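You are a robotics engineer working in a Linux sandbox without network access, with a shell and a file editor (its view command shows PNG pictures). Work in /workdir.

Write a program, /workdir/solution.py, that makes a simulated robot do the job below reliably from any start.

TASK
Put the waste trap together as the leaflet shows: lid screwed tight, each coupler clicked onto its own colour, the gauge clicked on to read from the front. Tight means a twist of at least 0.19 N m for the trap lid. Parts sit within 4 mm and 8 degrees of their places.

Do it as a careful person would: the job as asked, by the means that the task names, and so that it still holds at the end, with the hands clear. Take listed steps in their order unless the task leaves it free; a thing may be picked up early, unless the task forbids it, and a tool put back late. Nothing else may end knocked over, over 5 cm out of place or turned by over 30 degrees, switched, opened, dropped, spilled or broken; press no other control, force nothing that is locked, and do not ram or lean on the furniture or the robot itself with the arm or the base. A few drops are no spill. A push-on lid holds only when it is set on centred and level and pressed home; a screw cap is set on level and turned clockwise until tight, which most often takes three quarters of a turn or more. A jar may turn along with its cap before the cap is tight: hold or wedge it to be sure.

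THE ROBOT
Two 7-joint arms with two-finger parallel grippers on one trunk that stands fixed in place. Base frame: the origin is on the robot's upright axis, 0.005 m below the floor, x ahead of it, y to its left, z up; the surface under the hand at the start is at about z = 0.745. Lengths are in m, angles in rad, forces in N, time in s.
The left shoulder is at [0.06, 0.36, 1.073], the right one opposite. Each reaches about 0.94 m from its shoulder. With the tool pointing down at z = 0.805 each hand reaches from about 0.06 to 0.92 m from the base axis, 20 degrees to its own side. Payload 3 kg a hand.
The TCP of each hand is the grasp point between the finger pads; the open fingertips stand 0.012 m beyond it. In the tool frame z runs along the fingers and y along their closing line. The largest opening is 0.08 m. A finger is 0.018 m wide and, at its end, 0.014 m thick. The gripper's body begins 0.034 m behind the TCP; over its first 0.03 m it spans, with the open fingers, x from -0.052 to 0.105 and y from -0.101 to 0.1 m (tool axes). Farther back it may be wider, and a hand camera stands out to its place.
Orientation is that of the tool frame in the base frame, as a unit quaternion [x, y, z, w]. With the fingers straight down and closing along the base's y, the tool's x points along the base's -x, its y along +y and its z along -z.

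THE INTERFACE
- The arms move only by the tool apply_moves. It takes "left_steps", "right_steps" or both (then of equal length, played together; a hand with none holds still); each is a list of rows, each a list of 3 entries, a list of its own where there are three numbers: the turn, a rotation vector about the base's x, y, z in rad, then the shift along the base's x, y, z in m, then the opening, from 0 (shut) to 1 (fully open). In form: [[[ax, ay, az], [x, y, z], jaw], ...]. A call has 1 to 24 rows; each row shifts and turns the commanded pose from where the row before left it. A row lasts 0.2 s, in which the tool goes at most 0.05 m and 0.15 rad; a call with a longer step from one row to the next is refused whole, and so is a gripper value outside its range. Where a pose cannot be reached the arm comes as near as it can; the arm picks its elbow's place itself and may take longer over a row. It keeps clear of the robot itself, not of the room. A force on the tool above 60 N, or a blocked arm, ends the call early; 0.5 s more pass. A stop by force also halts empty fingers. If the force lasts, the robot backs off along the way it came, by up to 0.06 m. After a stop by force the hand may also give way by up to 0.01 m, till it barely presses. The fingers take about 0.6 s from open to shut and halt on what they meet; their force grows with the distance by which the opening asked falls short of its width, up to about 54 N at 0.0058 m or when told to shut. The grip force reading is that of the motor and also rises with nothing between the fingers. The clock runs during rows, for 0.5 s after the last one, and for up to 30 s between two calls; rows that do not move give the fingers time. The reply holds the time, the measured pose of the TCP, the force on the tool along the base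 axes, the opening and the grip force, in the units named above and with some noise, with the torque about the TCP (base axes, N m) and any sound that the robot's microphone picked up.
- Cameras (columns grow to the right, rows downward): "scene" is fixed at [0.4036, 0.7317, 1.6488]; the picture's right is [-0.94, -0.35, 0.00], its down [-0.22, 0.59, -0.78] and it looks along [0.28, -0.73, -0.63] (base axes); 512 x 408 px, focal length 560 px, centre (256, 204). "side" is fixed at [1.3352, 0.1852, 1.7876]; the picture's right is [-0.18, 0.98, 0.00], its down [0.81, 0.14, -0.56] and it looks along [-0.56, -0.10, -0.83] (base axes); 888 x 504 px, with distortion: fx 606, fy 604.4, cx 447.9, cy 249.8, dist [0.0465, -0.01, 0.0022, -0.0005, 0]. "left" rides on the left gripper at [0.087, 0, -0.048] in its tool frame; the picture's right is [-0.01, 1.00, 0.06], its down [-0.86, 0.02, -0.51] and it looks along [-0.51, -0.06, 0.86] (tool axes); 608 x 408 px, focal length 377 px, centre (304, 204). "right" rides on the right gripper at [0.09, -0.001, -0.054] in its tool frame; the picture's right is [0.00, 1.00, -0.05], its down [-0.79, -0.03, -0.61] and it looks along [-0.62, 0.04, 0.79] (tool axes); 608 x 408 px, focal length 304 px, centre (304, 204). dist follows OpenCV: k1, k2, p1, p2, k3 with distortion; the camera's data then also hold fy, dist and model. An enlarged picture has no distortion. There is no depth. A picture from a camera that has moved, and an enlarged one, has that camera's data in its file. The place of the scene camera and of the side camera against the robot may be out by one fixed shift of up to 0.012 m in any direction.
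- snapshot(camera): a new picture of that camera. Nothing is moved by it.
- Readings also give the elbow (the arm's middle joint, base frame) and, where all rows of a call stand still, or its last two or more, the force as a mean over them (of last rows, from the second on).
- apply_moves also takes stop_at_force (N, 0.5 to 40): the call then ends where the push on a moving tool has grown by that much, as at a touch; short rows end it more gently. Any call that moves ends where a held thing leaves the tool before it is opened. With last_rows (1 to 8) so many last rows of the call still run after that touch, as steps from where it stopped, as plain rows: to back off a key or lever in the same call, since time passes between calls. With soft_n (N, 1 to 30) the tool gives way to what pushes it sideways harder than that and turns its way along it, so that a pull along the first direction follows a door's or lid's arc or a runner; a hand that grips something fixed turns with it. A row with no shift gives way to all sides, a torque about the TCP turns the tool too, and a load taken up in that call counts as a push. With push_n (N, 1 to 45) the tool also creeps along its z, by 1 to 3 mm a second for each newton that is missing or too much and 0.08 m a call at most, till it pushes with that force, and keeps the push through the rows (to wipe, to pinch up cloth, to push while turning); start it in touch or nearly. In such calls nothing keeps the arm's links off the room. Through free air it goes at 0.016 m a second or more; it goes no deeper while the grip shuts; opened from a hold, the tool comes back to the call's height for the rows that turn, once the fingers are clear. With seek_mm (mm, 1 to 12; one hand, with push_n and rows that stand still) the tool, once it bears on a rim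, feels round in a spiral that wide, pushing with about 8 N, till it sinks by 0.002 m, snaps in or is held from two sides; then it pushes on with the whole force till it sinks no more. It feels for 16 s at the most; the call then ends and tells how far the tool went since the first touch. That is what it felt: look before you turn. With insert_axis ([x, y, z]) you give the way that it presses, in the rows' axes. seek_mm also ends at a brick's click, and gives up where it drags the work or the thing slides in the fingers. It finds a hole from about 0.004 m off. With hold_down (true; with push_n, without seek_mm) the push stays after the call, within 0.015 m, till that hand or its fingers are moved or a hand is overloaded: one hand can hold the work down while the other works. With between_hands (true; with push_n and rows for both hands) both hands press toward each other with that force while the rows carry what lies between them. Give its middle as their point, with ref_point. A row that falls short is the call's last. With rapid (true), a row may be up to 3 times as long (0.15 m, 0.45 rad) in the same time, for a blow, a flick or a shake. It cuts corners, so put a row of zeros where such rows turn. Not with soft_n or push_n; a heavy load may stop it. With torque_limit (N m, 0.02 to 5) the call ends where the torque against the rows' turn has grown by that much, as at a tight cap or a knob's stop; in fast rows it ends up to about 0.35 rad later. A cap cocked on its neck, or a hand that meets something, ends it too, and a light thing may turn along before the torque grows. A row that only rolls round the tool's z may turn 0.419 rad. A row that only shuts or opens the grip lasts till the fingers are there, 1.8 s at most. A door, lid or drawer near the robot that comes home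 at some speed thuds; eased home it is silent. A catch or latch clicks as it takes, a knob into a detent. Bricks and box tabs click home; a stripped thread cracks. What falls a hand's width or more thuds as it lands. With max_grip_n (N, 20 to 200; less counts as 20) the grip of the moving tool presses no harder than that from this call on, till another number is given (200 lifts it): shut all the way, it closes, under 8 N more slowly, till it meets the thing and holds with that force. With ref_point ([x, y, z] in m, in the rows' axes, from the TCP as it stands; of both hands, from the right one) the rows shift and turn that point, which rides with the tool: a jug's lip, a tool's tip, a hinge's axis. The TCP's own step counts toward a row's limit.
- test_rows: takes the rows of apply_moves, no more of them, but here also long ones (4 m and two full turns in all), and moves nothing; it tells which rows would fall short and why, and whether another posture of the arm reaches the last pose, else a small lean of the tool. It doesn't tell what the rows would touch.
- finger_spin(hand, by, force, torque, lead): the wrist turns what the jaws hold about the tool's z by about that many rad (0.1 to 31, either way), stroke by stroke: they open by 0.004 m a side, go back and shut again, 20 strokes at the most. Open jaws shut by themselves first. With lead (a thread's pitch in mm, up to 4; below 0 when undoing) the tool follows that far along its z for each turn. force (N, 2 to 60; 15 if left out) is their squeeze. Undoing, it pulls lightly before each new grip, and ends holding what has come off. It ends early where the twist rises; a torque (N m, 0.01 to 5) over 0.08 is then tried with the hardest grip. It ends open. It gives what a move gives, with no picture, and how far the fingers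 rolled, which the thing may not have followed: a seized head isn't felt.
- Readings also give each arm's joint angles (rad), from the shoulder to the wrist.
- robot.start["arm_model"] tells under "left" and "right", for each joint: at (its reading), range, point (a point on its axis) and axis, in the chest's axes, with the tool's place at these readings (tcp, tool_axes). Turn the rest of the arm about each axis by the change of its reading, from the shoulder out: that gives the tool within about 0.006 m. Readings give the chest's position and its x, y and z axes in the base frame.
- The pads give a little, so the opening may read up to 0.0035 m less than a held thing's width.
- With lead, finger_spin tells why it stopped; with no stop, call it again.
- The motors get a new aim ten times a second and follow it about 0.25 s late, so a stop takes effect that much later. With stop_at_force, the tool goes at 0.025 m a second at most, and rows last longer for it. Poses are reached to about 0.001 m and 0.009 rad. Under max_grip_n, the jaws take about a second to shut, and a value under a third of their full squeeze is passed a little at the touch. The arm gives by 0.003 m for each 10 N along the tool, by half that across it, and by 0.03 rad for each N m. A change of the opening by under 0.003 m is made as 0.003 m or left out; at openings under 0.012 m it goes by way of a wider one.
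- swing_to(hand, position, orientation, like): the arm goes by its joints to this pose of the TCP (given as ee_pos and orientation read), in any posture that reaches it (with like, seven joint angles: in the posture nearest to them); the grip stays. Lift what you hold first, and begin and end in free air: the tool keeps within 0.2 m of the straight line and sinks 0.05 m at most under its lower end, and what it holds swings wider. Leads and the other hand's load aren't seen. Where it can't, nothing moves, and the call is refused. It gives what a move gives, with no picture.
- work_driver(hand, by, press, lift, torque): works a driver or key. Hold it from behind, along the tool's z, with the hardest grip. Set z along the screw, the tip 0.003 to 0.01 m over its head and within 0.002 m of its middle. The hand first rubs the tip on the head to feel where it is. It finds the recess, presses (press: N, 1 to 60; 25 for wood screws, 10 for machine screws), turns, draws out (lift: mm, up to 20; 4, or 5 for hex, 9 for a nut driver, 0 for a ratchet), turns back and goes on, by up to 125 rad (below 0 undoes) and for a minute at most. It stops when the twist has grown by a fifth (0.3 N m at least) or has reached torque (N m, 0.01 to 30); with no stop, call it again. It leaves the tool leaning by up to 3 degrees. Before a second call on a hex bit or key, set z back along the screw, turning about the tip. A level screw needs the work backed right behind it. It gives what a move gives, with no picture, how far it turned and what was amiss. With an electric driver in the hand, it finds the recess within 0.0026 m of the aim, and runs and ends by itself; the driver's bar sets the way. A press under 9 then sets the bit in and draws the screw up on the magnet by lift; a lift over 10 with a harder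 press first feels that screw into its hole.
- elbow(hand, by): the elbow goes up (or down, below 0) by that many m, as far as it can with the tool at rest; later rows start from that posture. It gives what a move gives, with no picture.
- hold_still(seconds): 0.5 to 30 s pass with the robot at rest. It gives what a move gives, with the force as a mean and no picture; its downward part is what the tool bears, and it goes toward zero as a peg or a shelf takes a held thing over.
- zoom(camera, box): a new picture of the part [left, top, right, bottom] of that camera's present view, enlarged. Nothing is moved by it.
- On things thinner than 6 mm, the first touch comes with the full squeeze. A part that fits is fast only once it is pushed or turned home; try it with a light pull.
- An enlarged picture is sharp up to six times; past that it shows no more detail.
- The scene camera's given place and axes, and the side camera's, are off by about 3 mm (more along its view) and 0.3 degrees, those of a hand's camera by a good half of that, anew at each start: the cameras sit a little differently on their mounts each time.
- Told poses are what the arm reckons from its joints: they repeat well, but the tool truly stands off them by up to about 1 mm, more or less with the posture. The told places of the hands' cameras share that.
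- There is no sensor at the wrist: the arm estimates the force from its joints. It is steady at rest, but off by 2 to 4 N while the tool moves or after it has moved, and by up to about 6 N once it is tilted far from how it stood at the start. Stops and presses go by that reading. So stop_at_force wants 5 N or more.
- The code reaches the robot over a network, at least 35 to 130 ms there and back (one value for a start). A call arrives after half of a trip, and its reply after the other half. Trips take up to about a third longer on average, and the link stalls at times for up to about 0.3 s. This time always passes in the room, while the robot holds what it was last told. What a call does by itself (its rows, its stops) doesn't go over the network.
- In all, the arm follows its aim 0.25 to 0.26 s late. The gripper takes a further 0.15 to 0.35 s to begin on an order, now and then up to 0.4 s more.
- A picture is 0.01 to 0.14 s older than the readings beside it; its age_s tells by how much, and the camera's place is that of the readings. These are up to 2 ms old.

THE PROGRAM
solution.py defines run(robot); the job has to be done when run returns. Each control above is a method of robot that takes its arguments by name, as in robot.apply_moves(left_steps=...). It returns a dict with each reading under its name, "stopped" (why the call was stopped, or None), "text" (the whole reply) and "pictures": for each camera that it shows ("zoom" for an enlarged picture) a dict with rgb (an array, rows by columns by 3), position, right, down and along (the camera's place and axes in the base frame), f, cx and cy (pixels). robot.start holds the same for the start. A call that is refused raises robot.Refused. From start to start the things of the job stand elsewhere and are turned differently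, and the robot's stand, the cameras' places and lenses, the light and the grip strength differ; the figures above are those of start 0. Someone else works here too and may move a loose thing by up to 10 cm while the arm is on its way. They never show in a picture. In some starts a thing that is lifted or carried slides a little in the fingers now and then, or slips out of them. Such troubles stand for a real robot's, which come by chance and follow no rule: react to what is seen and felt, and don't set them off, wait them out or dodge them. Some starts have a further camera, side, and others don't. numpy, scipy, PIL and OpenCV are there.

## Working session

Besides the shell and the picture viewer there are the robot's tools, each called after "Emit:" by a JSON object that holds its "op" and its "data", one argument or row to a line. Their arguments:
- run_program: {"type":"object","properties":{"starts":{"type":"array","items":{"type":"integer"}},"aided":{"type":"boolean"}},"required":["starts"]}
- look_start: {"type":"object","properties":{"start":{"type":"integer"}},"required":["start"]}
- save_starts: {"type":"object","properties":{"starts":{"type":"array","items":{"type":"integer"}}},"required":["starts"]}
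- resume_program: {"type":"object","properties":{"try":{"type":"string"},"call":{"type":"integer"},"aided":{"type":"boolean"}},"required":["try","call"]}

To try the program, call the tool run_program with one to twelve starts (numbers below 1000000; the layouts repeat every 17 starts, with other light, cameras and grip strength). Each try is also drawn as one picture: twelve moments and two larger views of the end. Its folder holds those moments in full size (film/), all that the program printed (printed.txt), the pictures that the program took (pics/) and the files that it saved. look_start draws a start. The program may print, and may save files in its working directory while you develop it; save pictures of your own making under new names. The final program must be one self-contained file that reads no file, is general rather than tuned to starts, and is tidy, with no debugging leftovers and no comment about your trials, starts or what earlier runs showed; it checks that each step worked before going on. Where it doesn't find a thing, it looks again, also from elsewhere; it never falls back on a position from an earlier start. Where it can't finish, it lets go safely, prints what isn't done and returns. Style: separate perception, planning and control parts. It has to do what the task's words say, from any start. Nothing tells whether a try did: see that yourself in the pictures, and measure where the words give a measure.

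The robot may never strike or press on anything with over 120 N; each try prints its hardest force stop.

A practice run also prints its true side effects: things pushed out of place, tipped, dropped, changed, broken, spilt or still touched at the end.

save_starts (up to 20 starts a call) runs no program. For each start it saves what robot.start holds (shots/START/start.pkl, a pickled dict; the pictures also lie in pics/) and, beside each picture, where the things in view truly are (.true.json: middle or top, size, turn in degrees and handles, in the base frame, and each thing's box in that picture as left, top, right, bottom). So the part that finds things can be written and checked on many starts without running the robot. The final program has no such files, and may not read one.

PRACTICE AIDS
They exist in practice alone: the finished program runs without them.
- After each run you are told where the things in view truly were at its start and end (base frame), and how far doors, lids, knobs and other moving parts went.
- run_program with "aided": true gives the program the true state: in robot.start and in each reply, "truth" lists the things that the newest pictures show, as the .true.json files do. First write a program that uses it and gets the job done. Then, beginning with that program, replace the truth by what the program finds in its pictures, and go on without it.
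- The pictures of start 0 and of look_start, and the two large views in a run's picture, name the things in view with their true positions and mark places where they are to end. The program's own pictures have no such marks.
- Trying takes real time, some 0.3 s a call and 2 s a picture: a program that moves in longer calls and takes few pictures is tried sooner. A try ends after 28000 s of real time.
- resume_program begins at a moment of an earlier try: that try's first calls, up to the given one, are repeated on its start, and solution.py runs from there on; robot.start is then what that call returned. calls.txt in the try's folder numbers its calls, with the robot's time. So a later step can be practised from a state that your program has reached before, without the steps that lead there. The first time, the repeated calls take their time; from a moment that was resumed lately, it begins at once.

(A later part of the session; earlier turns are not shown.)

Emit:
{"op": "run_program", "data": {
  "starts": [336,337,338,339,340,341,342,343,344,345,346,347]
}}

```text
start 336: the program ran to its end; ended at 599 s after 347 calls; force stops 0; side effects: none; picture: runs/048_start336/film.png
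truly, at the start (base frame, m): waste trap holder middle [0.821, -0.006, 0.779], turned -80.0 degrees; waste jar middle [0.813, 0.342, 0.8], turned -86.0 degrees; float ball middle [0.69, 0.235, 0.767], turned -89.0 degrees; strainer basket middle [0.816, 0.238, 0.773], turned -89.0 degrees; pleated filter middle [0.688, 0.339, 0.77], turned -89.0 degrees; trap lid middle [0.829, -0.201, 0.766], turned -92.0 degrees; hose coupler middle [0.709, -0.186, 0.763], turned -92.0 degrees; hose coupler middle [0.706, -0.243, 0.763], turned -92.0 degrees; vacuum gauge middle [0.81, -0.299, 0.763], turned -92.0 degrees; jar tray middle [0.752, 0.288, 0.748], turned -89.0 degrees; fittings tray middle [0.769, -0.246, 0.748], turned -92.0 degrees
truly, at the end (base frame, m): waste trap holder middle [0.821, -0.006, 0.779], turned -80.0 degrees; waste jar middle [0.815, 0.026, 0.809], turned -81.0 degrees; float ball middle [0.81, 0.025, 0.786], turned -165.0 degrees; strainer basket middle [0.815, 0.025, 0.846], turned 35.0 degrees; pleated filter middle [0.815, 0.024, 0.848], turned 101.0 degrees; trap lid middle [0.815, 0.026, 0.869], turned -84.0 degrees; hose coupler middle [0.813, 0.043, 0.895], turned 113.0 degrees; hose coupler middle [0.817, 0.009, 0.895], turned -48.0 degrees; vacuum gauge middle [0.83, -0.06, 0.823], turned -80.0 degrees
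The lid is tight with 0.64 N m.
The waste trap is together.

start 337: the program ran to its end; ended at 723 s after 416 calls; force stops 0; side effects: none; picture: runs/048_start337/film.png
truly, at the start (base frame, m): waste trap holder middle [0.833, -0.186, 0.782], turned -78.0 degrees; waste jar middle [0.896, 0.117, 0.8], turned -98.0 degrees; float ball middle [0.751, 0.037, 0.771], turned -101.0 degrees; strainer basket middle [0.875, 0.013, 0.776], turned -101.0 degrees; pleated filter middle [0.771, 0.141, 0.774], turned -101.0 degrees; trap lid middle [0.798, -0.384, 0.769], turned -98.0 degrees; hose coupler middle [0.679, -0.356, 0.767], turned -98.0 degrees; hose coupler middle [0.671, -0.414, 0.767], turned -98.0 degrees; vacuum gauge middle [0.769, -0.482, 0.767], turned -98.0 degrees; fittings tray middle [0.733, -0.423, 0.754], turned -98.0 degrees; jar tray middle [0.823, 0.077, 0.754], turned -101.0 degrees; blue plug middle [0.776, -0.675, 0.754], turned 73.0 degrees; yellow plug middle [0.804, -0.663, 0.754], turned 74.0 degrees
truly, at the end (base frame, m): waste trap holder middle [0.833, -0.188, 0.782], turned -80.0 degrees; waste jar middle [0.827, -0.159, 0.808], turned -81.0 degrees; float ball middle [0.834, -0.159, 0.788], turned -109.0 degrees; strainer basket middle [0.826, -0.16, 0.842], turned -121.0 degrees; pleated filter middle [0.826, -0.16, 0.844], turned -123.0 degrees; trap lid middle [0.827, -0.159, 0.863], turned -63.0 degrees; hose coupler middle [0.82, -0.146, 0.887], turned 179.0 degrees; hose coupler middle [0.834, -0.173, 0.887], turned 179.0 degrees; vacuum gauge middle [0.842, -0.237, 0.821], turned -80.0 degrees; fittings tray middle [0.733, -0.423, 0.754], turned -98.0 degrees
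jar: the jar is not where it was expected
The lid is tight with 0.66 N m.
The waste trap is together.

start 338: the program ran to its end; ended at 654 s after 389 calls; force stops 0; side effects: none; picture: runs/048_start338/film.png
truly, at the start (base frame, m): waste trap holder middle [0.748, 0.267, 0.772], turned -44.0 degrees; waste jar middle [0.705, 0.597, 0.791], turned -75.0 degrees; float ball middle [0.599, 0.47, 0.761], turned -78.0 degrees; strainer basket middle [0.725, 0.496, 0.766], turned -78.0 degrees; pleated filter middle [0.578, 0.571, 0.764], turned -78.0 degrees; trap lid middle [0.811, 0.057, 0.759], turned -78.0 degrees; hose coupler middle [0.688, 0.041, 0.757], turned -78.0 degrees; hose coupler middle [0.699, -0.014, 0.757], turned -78.0 degrees; vacuum gauge middle [0.816, -0.043, 0.757], turned -78.0 degrees; fittings tray middle [0.762, -0.001, 0.743], turned -78.0 degrees; jar tray middle [0.652, 0.533, 0.743], turned -78.0 degrees; blue plug middle [0.885, -0.195, 0.744], turned 95.0 degrees; yellow plug middle [0.906, -0.174, 0.744], turned 96.0 degrees; blue plug middle [0.89, -0.22, 0.744], turned 94.0 degrees; red plug middle [0.928, -0.153, 0.744], turned -64.0 degrees; green plug middle [0.949, -0.133, 0.744], turned -74.0 degrees
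truly, at the end (base frame, m): waste trap holder middle [0.748, 0.267, 0.772], turned -44.0 degrees; waste jar middle [0.727, 0.287, 0.799], turned -45.0 degrees; float ball middle [0.719, 0.286, 0.778], turned -84.0 degrees; strainer basket middle [0.726, 0.288, 0.834], turned -96.0 degrees; pleated filter middle [0.726, 0.289, 0.835], turned -97.0 degrees; trap lid middle [0.727, 0.287, 0.855], turned 18.0 degrees; hose coupler middle [0.712, 0.282, 0.879], turned -43.0 degrees; hose coupler middle [0.742, 0.292, 0.879], turned -40.0 degrees; vacuum gauge middle [0.785, 0.231, 0.812], turned -43.0 degrees; jar tray middle [0.652, 0.533, 0.743], turned -78.0 degrees
The lid is tight with 0.76 N m.
red coupler: the red coupler is not where it was expected
The waste trap is together.

start 339: the program ran to its end; ended at 832 s after 482 calls; force stops 0; side effects: none; picture: runs/048_start339/film.png
truly, at the start (base frame, m): waste trap holder middle [0.818, 0.142, 0.767], turned -65.0 degrees; waste jar middle [0.746, 0.464, 0.786], turned -74.0 degrees; float ball middle [0.653, 0.333, 0.757], turned -77.0 degrees; strainer basket middle [0.77, 0.361, 0.762], turned -77.0 degrees; pleated filter middle [0.629, 0.436, 0.759], turned -77.0 degrees; trap lid middle [0.877, -0.058, 0.755], turned -85.0 degrees; hose coupler middle [0.76, -0.059, 0.752], turned -85.0 degrees; hose coupler middle [0.765, -0.116, 0.752], turned -85.0 degrees; vacuum gauge middle [0.872, -0.16, 0.752], turned -85.0 degrees; jar tray middle [0.699, 0.399, 0.739], turned -77.0 degrees; fittings tray middle [0.825, -0.111, 0.739], turned -85.0 degrees
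truly, at the end (base frame, m): waste trap holder middle [0.817, 0.141, 0.767], turned -66.0 degrees; waste jar middle [0.805, 0.167, 0.794], turned -66.0 degrees; float ball middle [0.812, 0.168, 0.774], turned -79.0 degrees; strainer basket middle [0.805, 0.167, 0.828], turned -24.0 degrees; pleated filter middle [0.804, 0.167, 0.83], turned -37.0 degrees; trap lid middle [0.805, 0.167, 0.849], turned -130.0 degrees; hose coupler middle [0.815, 0.179, 0.873], turned -76.0 degrees; hose coupler middle [0.795, 0.155, 0.873], turned -3.0 degrees; vacuum gauge middle [0.838, 0.095, 0.807], turned -66.0 degrees; jar tray middle [0.699, 0.399, 0.739], turned -77.0 degrees
lid: the fingers met something
The lid is tight with 0.73 N m.
white coupler: the white coupler is not where it was expected
The waste trap is together.

start 340: the program ran to its end; ended at 727 s after 404 calls; force stops 0; side effects: none; picture: runs/048_start340/film.png
truly, at the start (base frame, m): waste trap holder middle [0.792, -0.277, 0.779], turned -84.0 degrees; waste jar middle [0.906, 0.068, 0.798], turned -102.0 degrees; float ball middle [0.761, -0.005, 0.769], turned -105.0 degrees; strainer basket middle [0.878, -0.037, 0.774], turned -105.0 degrees; pleated filter middle [0.789, 0.1, 0.771], turned -105.0 degrees; trap lid middle [0.766, -0.467, 0.767], turned -105.0 degrees; hose coupler middle [0.656, -0.428, 0.764], turned -105.0 degrees; hose coupler middle [0.641, -0.485, 0.764], turned -105.0 degrees; vacuum gauge middle [0.727, -0.564, 0.764], turned -105.0 degrees; fittings tray middle [0.7, -0.501, 0.751], turned -105.0 degrees; blue plug middle [0.725, -0.734, 0.751], turned 68.0 degrees; yellow plug middle [0.753, -0.725, 0.751], turned 69.0 degrees
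truly, at the end (base frame, m): waste trap holder middle [0.791, -0.277, 0.779], turned -86.0 degrees; waste jar middle [0.789, -0.248, 0.806], turned -87.0 degrees; float ball middle [0.781, -0.247, 0.785], turned -100.0 degrees; strainer basket middle [0.788, -0.248, 0.84], turned -124.0 degrees; pleated filter middle [0.788, -0.25, 0.842], turned -120.0 degrees; trap lid middle [0.789, -0.248, 0.861], turned -134.0 degrees; hose coupler middle [0.799, -0.236, 0.885], turned -49.0 degrees; hose coupler middle [0.778, -0.259, 0.885], turned -89.0 degrees; vacuum gauge middle [0.795, -0.328, 0.819], turned -86.0 degrees; fittings tray middle [0.7, -0.501, 0.751], turned -105.0 degrees
filter: the filter is not where it was expected
The lid is tight with 0.61 N m.
The waste trap is together.

start 341: the program ran to its end; ended at 619 s after 364 calls; force stops 0; side effects: none; picture: runs/048_start341/film.png
truly, at the start (base frame, m): waste trap holder middle [0.816, -0.241, 0.765], turned -106.0 degrees; waste jar middle [0.9, 0.086, 0.784], turned -101.0 degrees; float ball middle [0.756, 0.009, 0.755], turned -104.0 degrees; strainer basket middle [0.873, -0.02, 0.76], turned -104.0 degrees; pleated filter middle [0.782, 0.116, 0.757], turned -104.0 degrees; trap lid middle [0.773, -0.417, 0.753], turned -104.0 degrees; hose coupler middle [0.662, -0.38, 0.751], turned -104.0 degrees; hose coupler middle [0.648, -0.438, 0.751], turned -104.0 degrees; vacuum gauge middle [0.735, -0.515, 0.751], turned -104.0 degrees; jar tray middle [0.828, 0.048, 0.737], turned -104.0 degrees; fittings tray middle [0.707, -0.452, 0.737], turned -104.0 degrees
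truly, at the end (base frame, m): waste trap holder middle [0.815, -0.241, 0.765], turned -107.0 degrees; waste jar middle [0.823, -0.213, 0.792], turned -108.0 degrees; float ball middle [0.822, -0.211, 0.772], turned -124.0 degrees; strainer basket middle [0.824, -0.213, 0.826], turned -121.0 degrees; pleated filter middle [0.823, -0.213, 0.828], turned -127.0 degrees; trap lid middle [0.823, -0.213, 0.847], turned 51.0 degrees; hose coupler middle [0.814, -0.225, 0.871], turned -33.0 degrees; hose coupler middle [0.833, -0.201, 0.871], turned 177.0 degrees; vacuum gauge middle [0.801, -0.29, 0.805], turned -107.0 degrees; fittings tray middle [0.707, -0.452, 0.737], turned -104.0 degrees
The lid is tight with 0.85 N m.
The waste trap is together.

start 342: the program ran to its end; ended at 573 s after 347 calls; force stops 0; side effects: none; picture: runs/048_start342/film.png
truly, at the start (base frame, m): waste trap holder middle [0.777, 0.228, 0.768], turned -87.0 degrees; waste jar middle [0.768, 0.51, 0.787], turned -79.0 degrees; float ball middle [0.655, 0.388, 0.758], turned -82.0 degrees; strainer basket middle [0.783, 0.406, 0.763], turned -82.0 degrees; pleated filter middle [0.64, 0.492, 0.76], turned -82.0 degrees; trap lid middle [0.84, -0.018, 0.756], turned -82.0 degrees; hose coupler middle [0.716, -0.025, 0.754], turned -82.0 degrees; hose coupler middle [0.723, -0.081, 0.754], turned -82.0 degrees; vacuum gauge middle [0.839, -0.119, 0.754], turned -82.0 degrees; fittings tray middle [0.787, -0.073, 0.741], turned -82.0 degrees; jar tray middle [0.712, 0.449, 0.741], turned -82.0 degrees
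truly, at the end (base frame, m): waste trap holder middle [0.772, 0.228, 0.768], turned -93.0 degrees; waste jar middle [0.773, 0.257, 0.794], turned -94.0 degrees; float ball middle [0.774, 0.251, 0.774], turned -76.0 degrees; strainer basket middle [0.772, 0.257, 0.828], turned -96.0 degrees; pleated filter middle [0.772, 0.256, 0.829], turned -95.0 degrees; trap lid middle [0.773, 0.257, 0.848], turned -6.0 degrees; hose coupler middle [0.758, 0.258, 0.872], turned -48.0 degrees; hose coupler middle [0.788, 0.255, 0.872], turned -70.0 degrees; vacuum gauge middle [0.769, 0.178, 0.807], turned -94.0 degrees; jar tray middle [0.712, 0.449, 0.741], turned -82.0 degrees
The lid is tight with 0.48 N m.
The waste trap is together.

start 343: the program ran to its end; ended at 529 s after 303 calls; force stops 0; side effects: none; picture: runs/048_start343/film.png
truly, at the start (base frame, m): waste trap holder middle [0.789, -0.141, 0.767], turned -96.0 degrees; waste jar middle [0.863, 0.126, 0.785], turned -100.0 degrees; float ball middle [0.718, 0.05, 0.756], turned -103.0 degrees; strainer basket middle [0.84, 0.022, 0.761], turned -103.0 degrees; pleated filter middle [0.741, 0.153, 0.759], turned -103.0 degrees; trap lid middle [0.742, -0.399, 0.755], turned -115.0 degrees; hose coupler middle [0.637, -0.339, 0.752], turned -115.0 degrees; hose coupler middle [0.612, -0.391, 0.752], turned -115.0 degrees; vacuum gauge middle [0.685, -0.485, 0.752], turned -115.0 degrees; fittings tray middle [0.669, -0.418, 0.74], turned -115.0 degrees
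truly, at the end (base frame, m): waste trap holder middle [0.789, -0.141, 0.767], turned -96.0 degrees; waste jar middle [0.792, -0.113, 0.792], turned -97.0 degrees; float ball middle [0.791, -0.113, 0.773], turned -111.0 degrees; strainer basket middle [0.792, -0.114, 0.825], turned -112.0 degrees; pleated filter middle [0.793, -0.114, 0.827], turned -110.0 degrees; trap lid middle [0.792, -0.113, 0.845], turned -65.0 degrees; hose coupler middle [0.785, -0.1, 0.868], turned -172.0 degrees; hose coupler middle [0.798, -0.127, 0.868], turned 180.0 degrees; vacuum gauge middle [0.784, -0.189, 0.805], turned -96.0 degrees; fittings tray middle [0.669, -0.418, 0.74], turned -115.0 degrees; blue plug middle [0.703, -0.672, 0.741], turned 74.0 degrees
The lid is tight with 0.76 N m.
The waste trap is together.

start 344: the program ran to its end; ended at 809 s after 460 calls; force stops 0; side effects: none; picture: runs/048_start344/film.png
truly, at the start (base frame, m): waste trap holder middle [0.784, 0.148, 0.77], turned -46.0 degrees; waste jar middle [0.744, 0.45, 0.789], turned -78.0 degrees; float ball middle [0.634, 0.328, 0.759], turned -81.0 degrees; strainer basket middle [0.76, 0.347, 0.764], turned -81.0 degrees; pleated filter middle [0.618, 0.431, 0.761], turned -81.0 degrees; trap lid middle [0.817, -0.091, 0.757], turned -81.0 degrees; hose coupler middle [0.695, -0.101, 0.754], turned -81.0 degrees; hose coupler middle [0.704, -0.157, 0.754], turned -81.0 degrees; vacuum gauge middle [0.819, -0.192, 0.754], turned -81.0 degrees; fittings tray middle [0.767, -0.147, 0.741], turned -81.0 degrees; jar tray middle [0.689, 0.389, 0.741], turned -81.0 degrees; blue plug middle [0.887, -0.349, 0.741], turned 92.0 degrees; yellow plug middle [0.909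, -0.33, 0.741], turned 93.0 degrees; blue plug middle [0.891, -0.375, 0.741], turned 91.0 degrees; red plug middle [0.932, -0.31, 0.741], turned -67.0 degrees; green plug middle [0.954, -0.291, 0.741], turned -77.0 degrees
truly, at the end (base frame, m): waste trap holder middle [0.785, 0.148, 0.77], turned -46.0 degrees; waste jar middle [0.763, 0.17, 0.797], turned -48.0 degrees; float ball middle [0.767, 0.165, 0.776], turned -68.0 degrees; strainer basket middle [0.763, 0.17, 0.833], turned -81.0 degrees; pleated filter middle [0.764, 0.171, 0.834], turned -98.0 degrees; trap lid middle [0.763, 0.17, 0.854], turned -63.0 degrees; hose coupler middle [0.756, 0.184, 0.879], turned -85.0 degrees; hose coupler middle [0.771, 0.156, 0.879], turned -75.0 degrees; vacuum gauge middle [0.821, 0.111, 0.811], turned -46.0 degrees; jar tray middle [0.689, 0.389, 0.741], turned -81.0 degrees
lid: it does not sit right
The lid is tight with 0.77 N m.
gauge: the gauge is not where it was expected
The waste trap is together.

start 345: the program ran to its end; ended at 625 s after 352 calls; force stops 0; side effects: none; picture: runs/048_start345/film.png
truly, at the start (base frame, m): waste trap holder middle [0.804, 0.064, 0.768], turned -90.0 degrees; waste jar middle [0.793, 0.35, 0.788], turned -85.0 degrees; float ball middle [0.673, 0.239, 0.755], turned -88.0 degrees; strainer basket middle [0.796, 0.244, 0.761], turned -88.0 degrees; pleated filter middle [0.669, 0.346, 0.758], turned -88.0 degrees; trap lid middle [0.8, -0.199, 0.754], turned -90.0 degrees; hose coupler middle [0.681, -0.19, 0.751], turned -90.0 degrees; hose coupler middle [0.681, -0.248, 0.751], turned -90.0 degrees; vacuum gauge middle [0.786, -0.301, 0.751], turned -90.0 degrees; jar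 tray middle [0.733, 0.295, 0.736], turned -88.0 degrees; fittings tray middle [0.743, -0.248, 0.736], turned -90.0 degrees
truly, at the end (base frame, m): waste trap holder middle [0.798, 0.063, 0.768], turned -94.0 degrees; waste jar middle [0.8, 0.096, 0.797], turned -96.0 degrees; float ball middle [0.793, 0.094, 0.775], turned 177.0 degrees; strainer basket middle [0.8, 0.096, 0.835], turned -36.0 degrees; pleated filter middle [0.799, 0.096, 0.836], turned 7.0 degrees; trap lid middle [0.8, 0.096, 0.857], turned 9.0 degrees; hose coupler middle [0.783, 0.093, 0.884], turned -81.0 degrees; hose coupler middle [0.743, -0.326, 0.742], turned -137.0 degrees; vacuum gauge middle [0.786, -0.301, 0.751], turned -90.0 degrees
The lid is tight with 0.45 N m.
white coupler: the white coupler is not where it was expected
Stopped: no arm can bring the white coupler to its place
Not done: white coupler, gauge.

start 346: the program ran to its end; ended at 622 s after 365 calls; force stops 0; side effects: none; picture: runs/048_start346/film.png
truly, at the start (base frame, m): waste trap holder middle [0.763, 0.157, 0.777], turned -86.0 degrees; waste jar middle [0.73, 0.476, 0.797], turned -76.0 degrees; float ball middle [0.624, 0.35, 0.764], turned -79.0 degrees; strainer basket middle [0.749, 0.374, 0.77], turned -79.0 degrees; pleated filter middle [0.604, 0.452, 0.768], turned -79.0 degrees; trap lid middle [0.814, -0.043, 0.763], turned -79.0 degrees; hose coupler middle [0.691, -0.056, 0.76], turned -79.0 degrees; hose coupler middle [0.701, -0.112, 0.76], turned -79.0 degrees; vacuum gauge middle [0.817, -0.143, 0.76], turned -79.0 degrees; jar tray middle [0.677, 0.413, 0.746], turned -79.0 degrees; fittings tray middle [0.764, -0.1, 0.746], turned -79.0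 degrees
truly, at the end (base frame, m): waste trap holder middle [0.763, 0.157, 0.777], turned -86.0 degrees; waste jar middle [0.762, 0.188, 0.806], turned -86.0 degrees; float ball middle [0.761, 0.196, 0.784], turned -58.0 degrees; strainer basket middle [0.762, 0.188, 0.843], turned -86.0 degrees; pleated filter middle [0.762, 0.188, 0.845], turned -97.0 degrees; trap lid middle [0.762, 0.188, 0.866], turned 167.0 degrees; hose coupler middle [0.778, 0.184, 0.892], turned -93.0 degrees; hose coupler middle [0.745, 0.192, 0.892], turned -73.0 degrees; vacuum gauge middle [0.767, 0.102, 0.82], turned -86.0 degrees; jar tray middle [0.677, 0.413, 0.746], turned -79.0 degrees
The lid is tight with 0.65 N m.
The waste trap is together.

start 347: the program ran to its end; ended at 672 s after 387 calls; force stops 0; side effects: none; picture: runs/048_start347/film.png
truly, at the start (base frame, m): waste trap holder middle [0.812, 0.143, 0.772], turned -86.0 degrees; waste jar middle [0.809, 0.484, 0.793], turned -84.0 degrees; float ball middle [0.695, 0.373, 0.76], turned -87.0 degrees; strainer basket middle [0.815, 0.38, 0.766], turned -87.0 degrees; pleated filter middle [0.689, 0.478, 0.763], turned -87.0 degrees; trap lid middle [0.836, -0.06, 0.758], turned -87.0 degrees; hose coupler middle [0.719, -0.057, 0.756], turned -87.0 degrees; hose coupler middle [0.722, -0.114, 0.756], turned -87.0 degrees; vacuum gauge middle [0.827, -0.16, 0.756], turned -87.0 degrees; jar tray middle [0.752, 0.429, 0.741], turned -87.0 degrees; fittings tray middle [0.782, -0.11, 0.741], turned -87.0 degrees; blue plug middle [0.877, -0.325, 0.742], turned 90.0 degrees; yellow plug middle [0.901, -0.308, 0.742], turned 90.0 degrees; blue plug middle [0.878, -0.351,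 0.742], turned 88.0 degrees
truly, at the end (base frame, m): waste trap holder middle [0.812, 0.143, 0.772], turned -86.0 degrees; waste jar middle [0.809, 0.174, 0.802], turned -87.0 degrees; float ball middle [0.813, 0.181, 0.779], turned -75.0 degrees; strainer basket middle [0.809, 0.175, 0.839], turned -134.0 degrees; pleated filter middle [0.808, 0.176, 0.841], turned -33.0 degrees; trap lid middle [0.809, 0.174, 0.862], turned 19.0 degrees; hose coupler middle [0.793, 0.169, 0.888], turned -78.0 degrees; hose coupler middle [0.825, 0.18, 0.888], turned -78.0 degrees; vacuum gauge middle [0.815, 0.087, 0.816], turned -86.0 degrees; jar tray middle [0.752, 0.429, 0.741], turned -87.0 degrees
jar: the jar is not where it was expected
The lid is tight with 0.65 N m.
The waste trap is together.
```

```bash
cd /workdir; ls; ls runs | tail -30; ls runs/048_start345; cat runs/048_start345/printed.txt; wc -l solution.py; cmp solution.py tmp/final_048.py && echo same
```

```text
dev
pics
runs
shots
solution.py
start0
tmp
tools
046_start318
046_start319
046_start320
046_start321
046_start322
046_start323
047_start324
047_start325
047_start326
047_start327
047_start328
047_start329
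047_start330
047_start331
047_start332
047_start333
047_start334
047_start335
048_start336
048_start337
048_start338
048_start339
048_start340
048_start341
048_start342
048_start343
048_start344
048_start345
048_start346
048_start347
calls.txt
film
film.png
pics
printed.txt
solution.py
The lid is tight with 0.45 N m.
white coupler: the white coupler is not where it was expected
Stopped: no arm can bring the white coupler to its place
Not done: white coupler, gauge.
2150 solution.py
same
```

```bash
cd /workdir; cat dev/p7_job.py
```

```text
# ======================================================================================
# The job: keeping track of the parts
# ======================================================================================

TABLE_GUESS = 0.74
OVERVIEW_HEIGHT = 1.1
OVERVIEWS = [(0.54, (0.16, 0.48)), (0.66, (0.03, 0.33, 0.6)), (0.45, (0.1, 0.42))]
EASIEST_FIRST = ("filter", "lid", "ball", "jar", "gauge", "basket", "holder",
                 "red coupler", "white coupler")
SEATED = 4 * MM


class Scene:
    """Where the parts are, and the looks that keep this knowledge true."""

    def __init__(self, link):
        self.link, self.arms = link, {side: Arm(link, side) for side in SIDES}
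        self.bodies, self.mounted = {}, []
        self.table, self.scale = TABLE_GUESS, 1.0
        self.tray_places, self.failed_poses = [], []

    def others(self, *names):
        return [body for name, body in self.bodies.items() if name not in names]

    def room(self, *names):
        """The room without these parts."""
        return Room(self.others(*names), self.table, self.failed_poses)

    @contextmanager
    def trying(self, pose):
        """Keeps a tool pose in mind as one that failed, unless the block runs through."""
        self.failed_poses.append(pose)
        yield
        self.failed_poses.pop()

    def seat(self, part, above=0.0):
        """The part's pose on its base, or this many nominal mm above that."""
        base, (x, z) = self.bodies[part.base], part.seat
        return standing(base.world(np.array([x, 0, z + above]) * MM), yaw_of(base.pose))

    def is_on_seat(self, part, body):
        """Whether the body stands on the part's seat as it should, fastened or not."""
        off = inverse(self.seat(part)) @ body.pose
        loose = part.short * MM if part.fastening else 0.0
        return (np.linalg.norm(off[:2, 3]) < part.play * MM and abs(off[2, 3]) < SEATED + loose
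                and lean_of(off) < 0.14 and not (part.keyed and abs(yaw_of(off)) > 0.12))

    def with_riders(self, name):
        """The part and all that are mounted on it."""
        return [name] + [rider for part in self.mounted if part.base == name
                         for rider in self.with_riders(part.name)]

    def update(self, name, pose):
        """Notes a part's new pose, which its riders follow. The holder stays on the table."""
        if name == "holder":
            pose = shifted(pose, UP * (self.table - pose[2, 3]))
        change = pose @ np.linalg.inv(self.bodies[name].pose)
        for each in self.with_riders(name):
            self.bodies[each] = self.bodies[each].at(change @ self.bodies[each].pose)

    def park(self, arm):
        home = pose_of(tool_rotation(0.0), [0.5, 1.4 * SHOULDERS[arm.side][1], OVERVIEW_HEIGHT])
        if np.linalg.norm(arm.pose[:3, 3] - home[:3, 3]) > 0.06:
            arm.travel(home, self.room())

    def use(self, side):
        """The arm of this side, with the other one out of its way."""
        self.park(self.arms[SIDES[1 - SIDES.index(side)]])
        return self.arms[side]

    def overviews(self, x, ys):
        """Wide views from high above these places and their mirror images."""
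        views = []
        for side in SIDES:
            arm = self.use(side)
            for y in np.copysign(ys, SHOULDERS[side][1]):
                arm.travel(pose_of(tool_rotation(0.0), [x, y, OVERVIEW_HEIGHT]), self.room())
                views.append(arm.snapshot())
        return views

    def glances(self, name):
        """Two wide views of where a part was last."""
        point = self.bodies[name].middle
        arm, views = self.use(nearest_side(point)), []
        for aside in (0.09, -0.09):
            rotation = tool_rotation(bearing(arm.side, point))
            arm.hover(viewing_pose(arm.camera, rotation, point, 0.36, aside), self.room())
            views.append(arm.snapshot(self.others(name)))
        return views

    def close_view(self, arm, name, body):
        blockers = [] if body.shape is SHAPES["filter top"] else self.others(name)
        return arm.zoom(body, blockers + ([arm.held] if arm.load else []))

    def views_around(self, arm, name, body, count):
        views = []
        for pose in poses_around(arm.side, arm.camera, body.middle, self.room(), count):
            arm.travel(shifted(pose, UP * max(0.0, self.table + 0.15 - pose[2, 3])), self.room())
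            views.append(self.close_view(arm, name, replace(body, scale=1.3 * body.scale)))
        return views

    def attitudes(self, name, lean=0.0, height=TRAY_FLOOR):
        """A part at rest with this lean, in each heading that looks different."""
        body = Body(SHAPES[name], np.eye(4), self.scale)
        spot = UP * (self.table + height + {"holder": -4, "ball": 4}.get(name, 0) * MM)
        count = 24 if np.sin(lean) > 0.01 else body.shape.headings
        span = np.pi / 2 if name == "jar" and not lean else 2 * np.pi
        yaws = -np.pi / 2 + span * ((np.arange(count) + 0.5) / count - 0.5)
        return [body.resting(spot, lean, yaw) for yaw in yaws]

    def calibrate(self, side, name):
        """Calibrates a hand's camera on a part."""
        arm, body = self.use(side), self.bodies[name]
        found = calibrate(body, self.views_around(arm, name, body, 6), arm.mount)
        arm.mount.calibrated = found.quality > SURE
        if not arm.mount.calibrated:
            arm.mount.error = np.eye(4)
        return found

    def measure_kit(self, views):
        """Finds the table's height and the kit's scale on a part that is easy to tell."""
        finds = {name: find(self.attitudes(name), views, slack=0.01, growth=0.05)
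                 for name in ("filter", "lid", "gauge")}
        for name in sorted(finds, key=lambda name: finds[name].quality < 1.4 * SURE):
            if finds[name].quality > SURE:
                self.bodies[name] = finds[name].body
                found = self.calibrate(nearest_side(finds[name].body.middle), name)
                if found.quality > SURE:
                    self.bodies[name] = found.body
                    self.table, self.scale = found.body.pose[2, 3] - TRAY_FLOOR, found.body.scale
                    return True
                del self.bodies[name]
        return False

    def spot_parts(self, views):
        """Notes the parts that the views show beyond doubt."""
        for name in EASIEST_FIRST:
            if name not in self.bodies:
                found = find(self.attitudes(name), views, self.others())
                if found.quality > 1.15 * SURE:
                    self.bodies[name] = found.body

    def survey(self):
        """Finds all parts, from more viewpoints if need be, and calibrates both cameras."""
        views = []
        for viewpoints in OVERVIEWS:
            if len(self.bodies) < len(EASIEST_FIRST):
                views += self.overviews(*viewpoints)
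                if self.bodies or self.measure_kit(views):
                    self.spot_parts(views)
        for side, arm in self.arms.items():
            marks = self.bodies.keys() & {"filter", "lid", "gauge", "red coupler"}
            for name in sorted(marks, key=lambda name: reach(side, self.bodies[name].middle)):
                if not arm.mount.calibrated:
                    self.calibrate(side, name)
        for name in EASIEST_FIRST:
            if name in self.bodies:
                self.update(name, refined(self.bodies[name], views).body.pose)
            elif not self.search(name, views):
                raise Hopeless(f"the {name} is not to be found")
        self.tray_places = [body.middle for body in self.others("holder")]

    def look(self, arm, name, views, looks="", **slack):
        """Adds a view of a part to the views, and finds from all of them just where it stands."""
        body = replace(self.bodies[name], shape=SHAPES[looks or name])
        view = self.close_view(arm, name, body)
        if views and not sightings_of(body, [view]):
            return
        views.append(view)
        found = refined(body, views, **slack)
        if found.presence < SURE or judge(found.body, [view]).presence < 0.7 * SURE:
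            raise Trouble(f"the {name} is not where it was expected")
        self.update(name, found.body.pose)

    def inspect(self, name, guess):
        """Looks from several sides whether a part is about where it is guessed, level or not."""
        views = self.views_around(self.use(nearest_side(guess.middle)), name, guess, 4)
        found = settled(guess, views)
        if len(views) < 2 or found.presence < SURE:
            return False
        self.bodies.setdefault(name, found.body)
        self.update(name, found.body.pose)
        return True

    def search(self, name, views):
        """Looks for a part in the views, upright first, and inspects what it most likely is."""
        taken = self.others(*self.with_riders(name))
        for view in views:
            view.blockers[1:] = taken
        rounds = [[(0.0, TRAY_FLOOR)]]
        if name != "holder":
            leans = [0.0] if name == "ball" else RESTING_LEANS
            rounds += [[(lean, height) for lean in leans]
                       for height in (TRAY_FLOOR / 2, HOLDER_TOP * MM * self.scale)]
        for rests in rounds:
            finds = [find(self.attitudes(name, *rest), views, taken) for rest in rests]
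            finds.sort(key=lambda each: 0.02 * lean_of(each.body.pose) - each.quality)
            for found in finds[:3]:
                if found.quality > 0.8 * SURE and self.inspect(name, found.body):
                    return True
        return False

    def relocate(self, name):
        """Finds a part again: at its last place, else around there, else all over the table."""
        views = self.glances(name)
        found = refined(self.bodies[name], views)
        if found.quality > 0.8 * SURE:
            if self.inspect(name, found.body):
                return
            views = self.glances(name)
        if self.search(name, views):
            return
        if not any(self.search(name, self.overviews(*viewpoints)) for viewpoints in OVERVIEWS):
            raise Hopeless(f"the {name} is not to be found")

    def free_spots(self, part):
        """Bare places where a part can be put down, each with its risk.

        A tray's rim keeps a part that topples or falls from rolling off the table.
        """
        def pick(places, count):
            spots = []
            for margin, spot in itertools.product((0.05, 0.025), places):
                apart = all(np.linalg.norm(spot - other) > 0.04 for other in spots)
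                roomy = room.tree.query(spot[:2])[0] > radius + margin
                if apart and roomy and is_bare(spot, radius + 0.008, views):
                    spots.append(spot)
            return sorted(spots, key=farthest_reach)[:count]

        views, room = self.overviews(*OVERVIEWS[0]), self.room(part.name)
        radius = SHAPES[part.name].radius * self.scale
        in_trays, in_the_open = stopover_places(self.tray_places, self.table + TRAY_FLOOR)
        return ([(spot, 0.0) for spot in pick(in_trays, 10)]
                + [(spot, part.rolls) for spot in pick(in_the_open, 6)])


# ======================================================================================
# The job: handling and fastening one part
# ======================================================================================

THREAD_PITCH = 2.7 * MM
HOLD_DOWN = 18.0
TIGHT = 0.3
CLICK_FORCES = range(12, 54, 5)


class Step:
    """One step of the leaflet: a part is brought to its seat, fastened and checked."""
    ATTEMPTS = 12

    def __init__(self, scene, part):
        self.scene, self.part, self.name = scene, part, part.name
        self.taken_from = None

    @property
    def body(self):
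        return self.scene.bodies[self.name]

    @property
    def is_fast(self):
        return False

    def fasten_as_held(self, arm):
        """Fastens the part with the grip that brought it, where that can be done."""

    def fasten(self):
        """Fastens the part that stands loose on its seat."""

    def clear_fingers(self, arm):
        """Makes sure that the opened fingers are free of the part."""

    def plan(self):
        """The next transfer: to stand the part up, to bring it to a stopover, or to its seat."""
        scene, part = self.scene, self.part
        seat, room = scene.seat(part, part.short), scene.room(self.name)
        if lean_of(self.body.pose) > TOPPLED:
            transfer = plan_righting(part, self.body, room, scene.free_spots(part))
        else:
            transfer = plan_direct(part, self.body, seat, room)
            if transfer.cost > 1.2:
                relay = plan_relay(part, self.body, seat, room, scene.free_spots(part))
                transfer = relay if relay.cost + 0.5 < transfer.cost else transfer
        if np.isinf(transfer.cost):
            raise Hopeless(f"no arm can bring the {self.name} to its place")
        return transfer

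    def grip(self, part, transfer):
        """Grips the part and gives the arm, or None if a close look calls for a new plan."""
        scene, body, views = self.scene, self.body, []
        arm, planned = scene.use(transfer.side), transfer.grasp(part, body)
        with scene.trying(planned):
            arm.spread(opening_for(part, body.scale))
            arm.hover(planned @ standing([0, 0.045, -0.08]), scene.room())
            scene.look(arm, self.name, views)
            grasp = transfer.grasp(part, self.body)
            if np.linalg.norm(rotvec_of(grasp[:3, :3] @ planned[:3, :3].T)) > 0.12:
                return None
            over_top = body.cloud[:, 2].max() + 0.01 - Hand(arm.width).lowest(grasp)[1]
            arm.travel(shifted(grasp, UP * over_top), scene.room())
            scene.look(arm, self.name, views)
            arm.reach_for(transfer.grasp(part, self.body))
            scene.look(arm, self.name, views)
            arm.close(part.squeeze)
            if abs(arm.width - (part.girth * body.scale - 3) * MM) > 7 * MM:
                raise Trouble("the fingers did not close on it")
        return arm

    def let_go(self, arm):
        if arm.load:
            fall = arm.held.pose[2, 3] - self.scene.table - TRAY_FLOOR if arm.slipped else 0.0
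            self.scene.bodies[self.name] = arm.held.at(shifted(arm.held.pose, -UP * fall))
        arm.release()
        if not arm.slipped:
            self.clear_fingers(arm)
        arm.slipped = False
        arm.rise(0.05)

    def set_down(self, arm, place):
        goal = place @ inverse(arm.load.pose)
        with self.scene.trying(goal):
            above = max(0.03, arm.pose[2, 3] - goal[2, 3])
            arm.travel(shifted(goal, UP * above), self.scene.room())
        with suppress(Trouble):
            arm.look_at_load()
        goal = place @ inverse(arm.load.pose)
        arm.move([shifted(goal, UP * (arm.pose[2, 3] - goal[2, 3]))])
        arm.lower(shifted(goal, -UP * 0.01))
        self.let_go(arm)

    def insert(self, arm):
        """Carries the held part over its base, looks at both, and feels it into place."""
        def goal(above):
            return scene.seat(part, above) @ offset @ inverse(arm.load.pose)

        scene, part, views = self.scene, self.part, []
        base, seat = "holder" if part.base == "jar" else part.base, scene.seat(part, part.short)
        place = plan_put(arm.side, arm.pose, part, arm.load, seat, scene.room())
        if place is None:
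            raise Trouble("the arm cannot bring it to its place as it is held")
        if part.over:
            place = shifted(place, (scene.bodies[part.over].middle - place[:3, 3]) * [0.6, 0.6, 0])
        offset = inverse(seat) @ place
        for aside in (0.05, -0.05):
            pose = goal(part.entry + 40)
            arm.hover(shifted(pose, aside * pose[:3, 1]), scene.room())
            scene.look(arm, base, views)
        for _ in range(2):
            arm.travel(goal(part.entry + 14), scene.room())
            scene.look(arm, base, views)
            arm.look_at_load()
            arm.move([goal(part.entry + 4)], pace=0.01)
            start = arm.pose
            if arm.feel_down(goal(part.short - 4), 7 * MM):
                dragged = (arm.pose - start)[:3, 3] * [1, 1, 0]
                scene.update("holder", shifted(scene.bodies["holder"].pose, dragged))
                return
        raise Trouble("it does not go in")

    def bring(self):
        """Takes the part to its seat, or to a stopover on the way; tells whether it has arrived."""
        transfer = self.plan()
        arm = self.grip(self.part, transfer)
        if not arm:
            return False
        self.taken_from = self.body.pose
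        arm.carry(self.scene.bodies.pop(self.name))
        if transfer.stopover is not None:
            self.set_down(arm, transfer.stopover)
            self.scene.relocate(self.name)
            return False
        self.insert(arm)
        self.fasten_as_held(arm)
        self.let_go(arm)
        if not self.part.fastening:
            self.scene.update(self.name, self.scene.seat(self.part))
        return True

    def check(self):
        """Looks from two sides whether the part sits in its place."""
        scene, part, views = self.scene, self.part, []
        arm = min(scene.arms.values(),
                  key=lambda each: np.linalg.norm(each.pose[:3, 3] - self.body.middle))
        slack = dict(shift=max(3, part.play / 2) * MM, rise=3 * MM)
        scene.look(arm, self.name, views, part.looks, **slack)
        arm.hover(shifted(arm.pose, 0.05 * arm.pose[:3, 1]), scene.room())
        scene.look(arm, self.name, views, part.looks, **slack)
        off = apply(inverse(scene.seat(part)), self.body.pose[:3, 3])
        if off[2] > SEATED or not scene.is_on_seat(part, self.body):
            raise Trouble("it does not sit right")
        if not part.fastening:
            scene.update(self.name, scene.seat(part) @ standing(off * [0.7, 0.7, 0]))

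    def free_hands(self):
        """Lets go of the part: where it is if it rests there, else back where it came from."""
        for arm in self.scene.arms.values():
            if arm.load and not arm.slipped and not self.scene.is_on_seat(self.part, arm.held):
                arm.relax()
                self.set_down(arm, self.taken_from)
            elif arm.jaw == 0:
                self.let_go(arm)

    def recover(self):
        """Frees the hands and finds out how things stand now."""
        scene, part = self.scene, self.part
        self.free_hands()
        scene.relocate("holder")
        seat = scene.seat(part, part.short / 2 if part.fastening else 0.0)[:3, 3]
        seated = Body(SHAPES[part.looks or self.name], standing(seat, yaw_of(self.body.pose)),
                      self.body.scale)
        was_near = np.linalg.norm(self.body.pose[:2, 3] - seat[:2]) < 0.06
        if not (was_near and scene.inspect(self.name, seated)):
            scene.relocate(self.name)

    def do(self):
        """Does the step, and begins it anew from how things stand if it goes wrong."""
        troubled = False
        for _ in range(self.ATTEMPTS):
            try:
                if troubled:
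                    self.recover()
                troubled = False
                if self.is_fast or self.scene.is_on_seat(self.part, self.body) or self.bring():
                    if not self.is_fast:
                        self.fasten()
                    self.check()
                    self.scene.mounted.append(self.part)
                    return
            except Hopeless:
                raise
            except Trouble as trouble:
                print(f"{self.name}: {trouble}")
                troubled = True
        raise Hopeless(f"the {self.name} would not go on")


class ClickStep(Step):
    """The step for a push fit, which is fast once its click has been heard."""

    def __init__(self, scene, part):
        super().__init__(scene, part)
        self.pushes, scene.link.clicked = 0, False

    @property
    def is_fast(self):
        return self.scene.link.clicked

    def click(self, arm):
        """Presses harder and harder until a click is heard."""
        for force in CLICK_FORCES:
            if not self.is_fast:
                arm.press(force)

    def fasten_as_held(self, arm):
        if arm.pose[2, 2] < -0.73:
            self.click(arm)

    def fasten(self):
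        """Clicks the part home with the fingertips on top of it, which needs no friction."""
        self.pushes += 1
        top = replace(self.part, girth=self.part.crown[0], tips=self.part.crown[1])
        transfer = plan_direct(top, self.body, self.body.pose, self.scene.room(self.name))
        if self.pushes > 4 or np.isinf(transfer.cost):
            raise Hopeless(f"the {self.name} does not click")
        arm = self.grip(top, transfer)
        if arm:
            arm.press(TOUCH_FORCE)
            self.click(arm)
            self.let_go(arm)
        if not self.is_fast:
            raise Trouble("it has not clicked")


class ScrewStep(Step):
    """The step for the lid, which is fast once it has borne a firm twist."""

    def __init__(self, scene, part):
        super().__init__(scene, part)
        self.twist = 0.0

    @property
    def is_fast(self):
        return self.twist > TIGHT

    def clear_fingers(self, arm):
        """Looks whether a finger is caught on the lid's wall, and rocks it free."""
        lid = self.body
        for angle in (0.08, 0.16, -0.16, 0.2, -0.2):
            view = self.scene.close_view(arm, self.name, lid)
            found = refined(lid, [view], shift=5 * MM, lean=0.05)
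            aside = abs(apply(inverse(arm.pose), found.body.middle)[1])
            gap = arm.width / 2 - aside - lid.shape.radius * lid.scale
            if found.presence < SURE or gap > 3 * MM:
                return
            arm.rock(angle)
        raise Hopeless("a finger is caught on the lid")

    def turn_lid(self, arm, angle, **options):
        """Turns the gripped lid clockwise about its axis; tells whether that was cut short."""
        axis, start, lead = self.body.middle, arm.pose, THREAD_PITCH / (2 * np.pi)
        poses = [shifted(turned_about(start, -UP * each, axis), -UP * lead * each)
                 for each in np.linspace(0, angle, 2 + int(angle / 0.065))[1:]]
        stopped = arm.follow(poses, **options)
        self.scene.update(self.name, arm.pose @ inverse(start) @ self.body.pose)
        return stopped

    def stroke(self, arm, length):
        """Turns the lid, bearing down so that the holder stays; tells the twist at the end."""
        end = wound_yaw(arm.side, arm.pose) - length
        for _ in range(12):
            left = wound_yaw(arm.side, arm.pose) - end
            if left < 0.1:
                break
            arm.press(HOLD_DOWN)
            idle = arm.twist
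            stopped = self.turn_lid(arm, min(left, 1.4), torque_limit=TIGHT)
            if stopped or arm.twist - idle > TIGHT:
                arm.press(HOLD_DOWN)
                idle = arm.twist if stopped else idle
                for _ in range(6):
                    if arm.twist - idle < 1.7 * TIGHT:
                        self.turn_lid(arm, 0.015)
                if arm.twist - idle > TIGHT:
                    loaded = arm.twist
                    arm.release()
                    return loaded - arm.twist
        return 0.0

    def grip_for_stroke(self):
        """Grips the lid on its seat; gives the arm, and how far it can turn with that grip."""
        scene, part, views = self.scene, self.part, []
        scene.update(self.name, standing(self.body.pose[:3, 3], yaw_of(self.body.pose)))
        transfer, length = plan_stroke(part, self.body, scene.room(self.name))
        if not length:
            raise Hopeless("no arm can turn the lid")
        arm, grasp = scene.use(transfer.side), transfer.grasp(part, self.body)
        arm.spread(0.08)
        for aside in (0.05, 0.0):
            arm.hover(shifted(grasp, aside * grasp[:3, 1]), scene.room())
            scene.look(arm, self.name, views, rise=3 * MM)
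        if not scene.is_on_seat(part, self.body):
            raise Trouble("it does not sit right")
        if arm.lower(transfer.grasp(part, self.body)) > 3 * MM:
            raise Trouble("the fingers met something")
        arm.close(part.squeeze)
        return arm, length

    def fasten(self):
        """Screws the lid on, stroke by stroke."""
        turned = 0.0
        while not self.is_fast:
            if turned > 10 * np.pi:
                raise Hopeless("the lid does not get tight")
            arm, length = self.grip_for_stroke()
            self.twist, turned = self.stroke(arm, length), turned + length
            self.let_go(arm)
        print(f"The lid is tight with {self.twist:.2f} N m.")


# ======================================================================================
# The job: all steps in the leaflet's order
# ======================================================================================

STEPS = {"": Step, "screw": ScrewStep, "click": ClickStep}


def finish(scene, step):
    """Leaves the hands empty and clear of the work, and tells how far the job got."""
    for _ in range(2):
        with suppress(Trouble):
            step.free_hands()
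    for arm in scene.arms.values():
        with suppress(Trouble):
            scene.park(arm)
    undone = ", ".join(part.name for part in LEAFLET if part not in scene.mounted)
    print(f"Not done: {undone}." if undone else "The waste trap is together.")


def run(robot):
    scene = Scene(Link(robot))
    step = Step(scene, LEAFLET[0])
    try:
        scene.survey()
        for part in LEAFLET:
            step = STEPS[part.fastening](scene, part)
            step.do()
    except Trouble as trouble:
        print(f"Stopped: {trouble}")
    finally:
        finish(scene, step)
```

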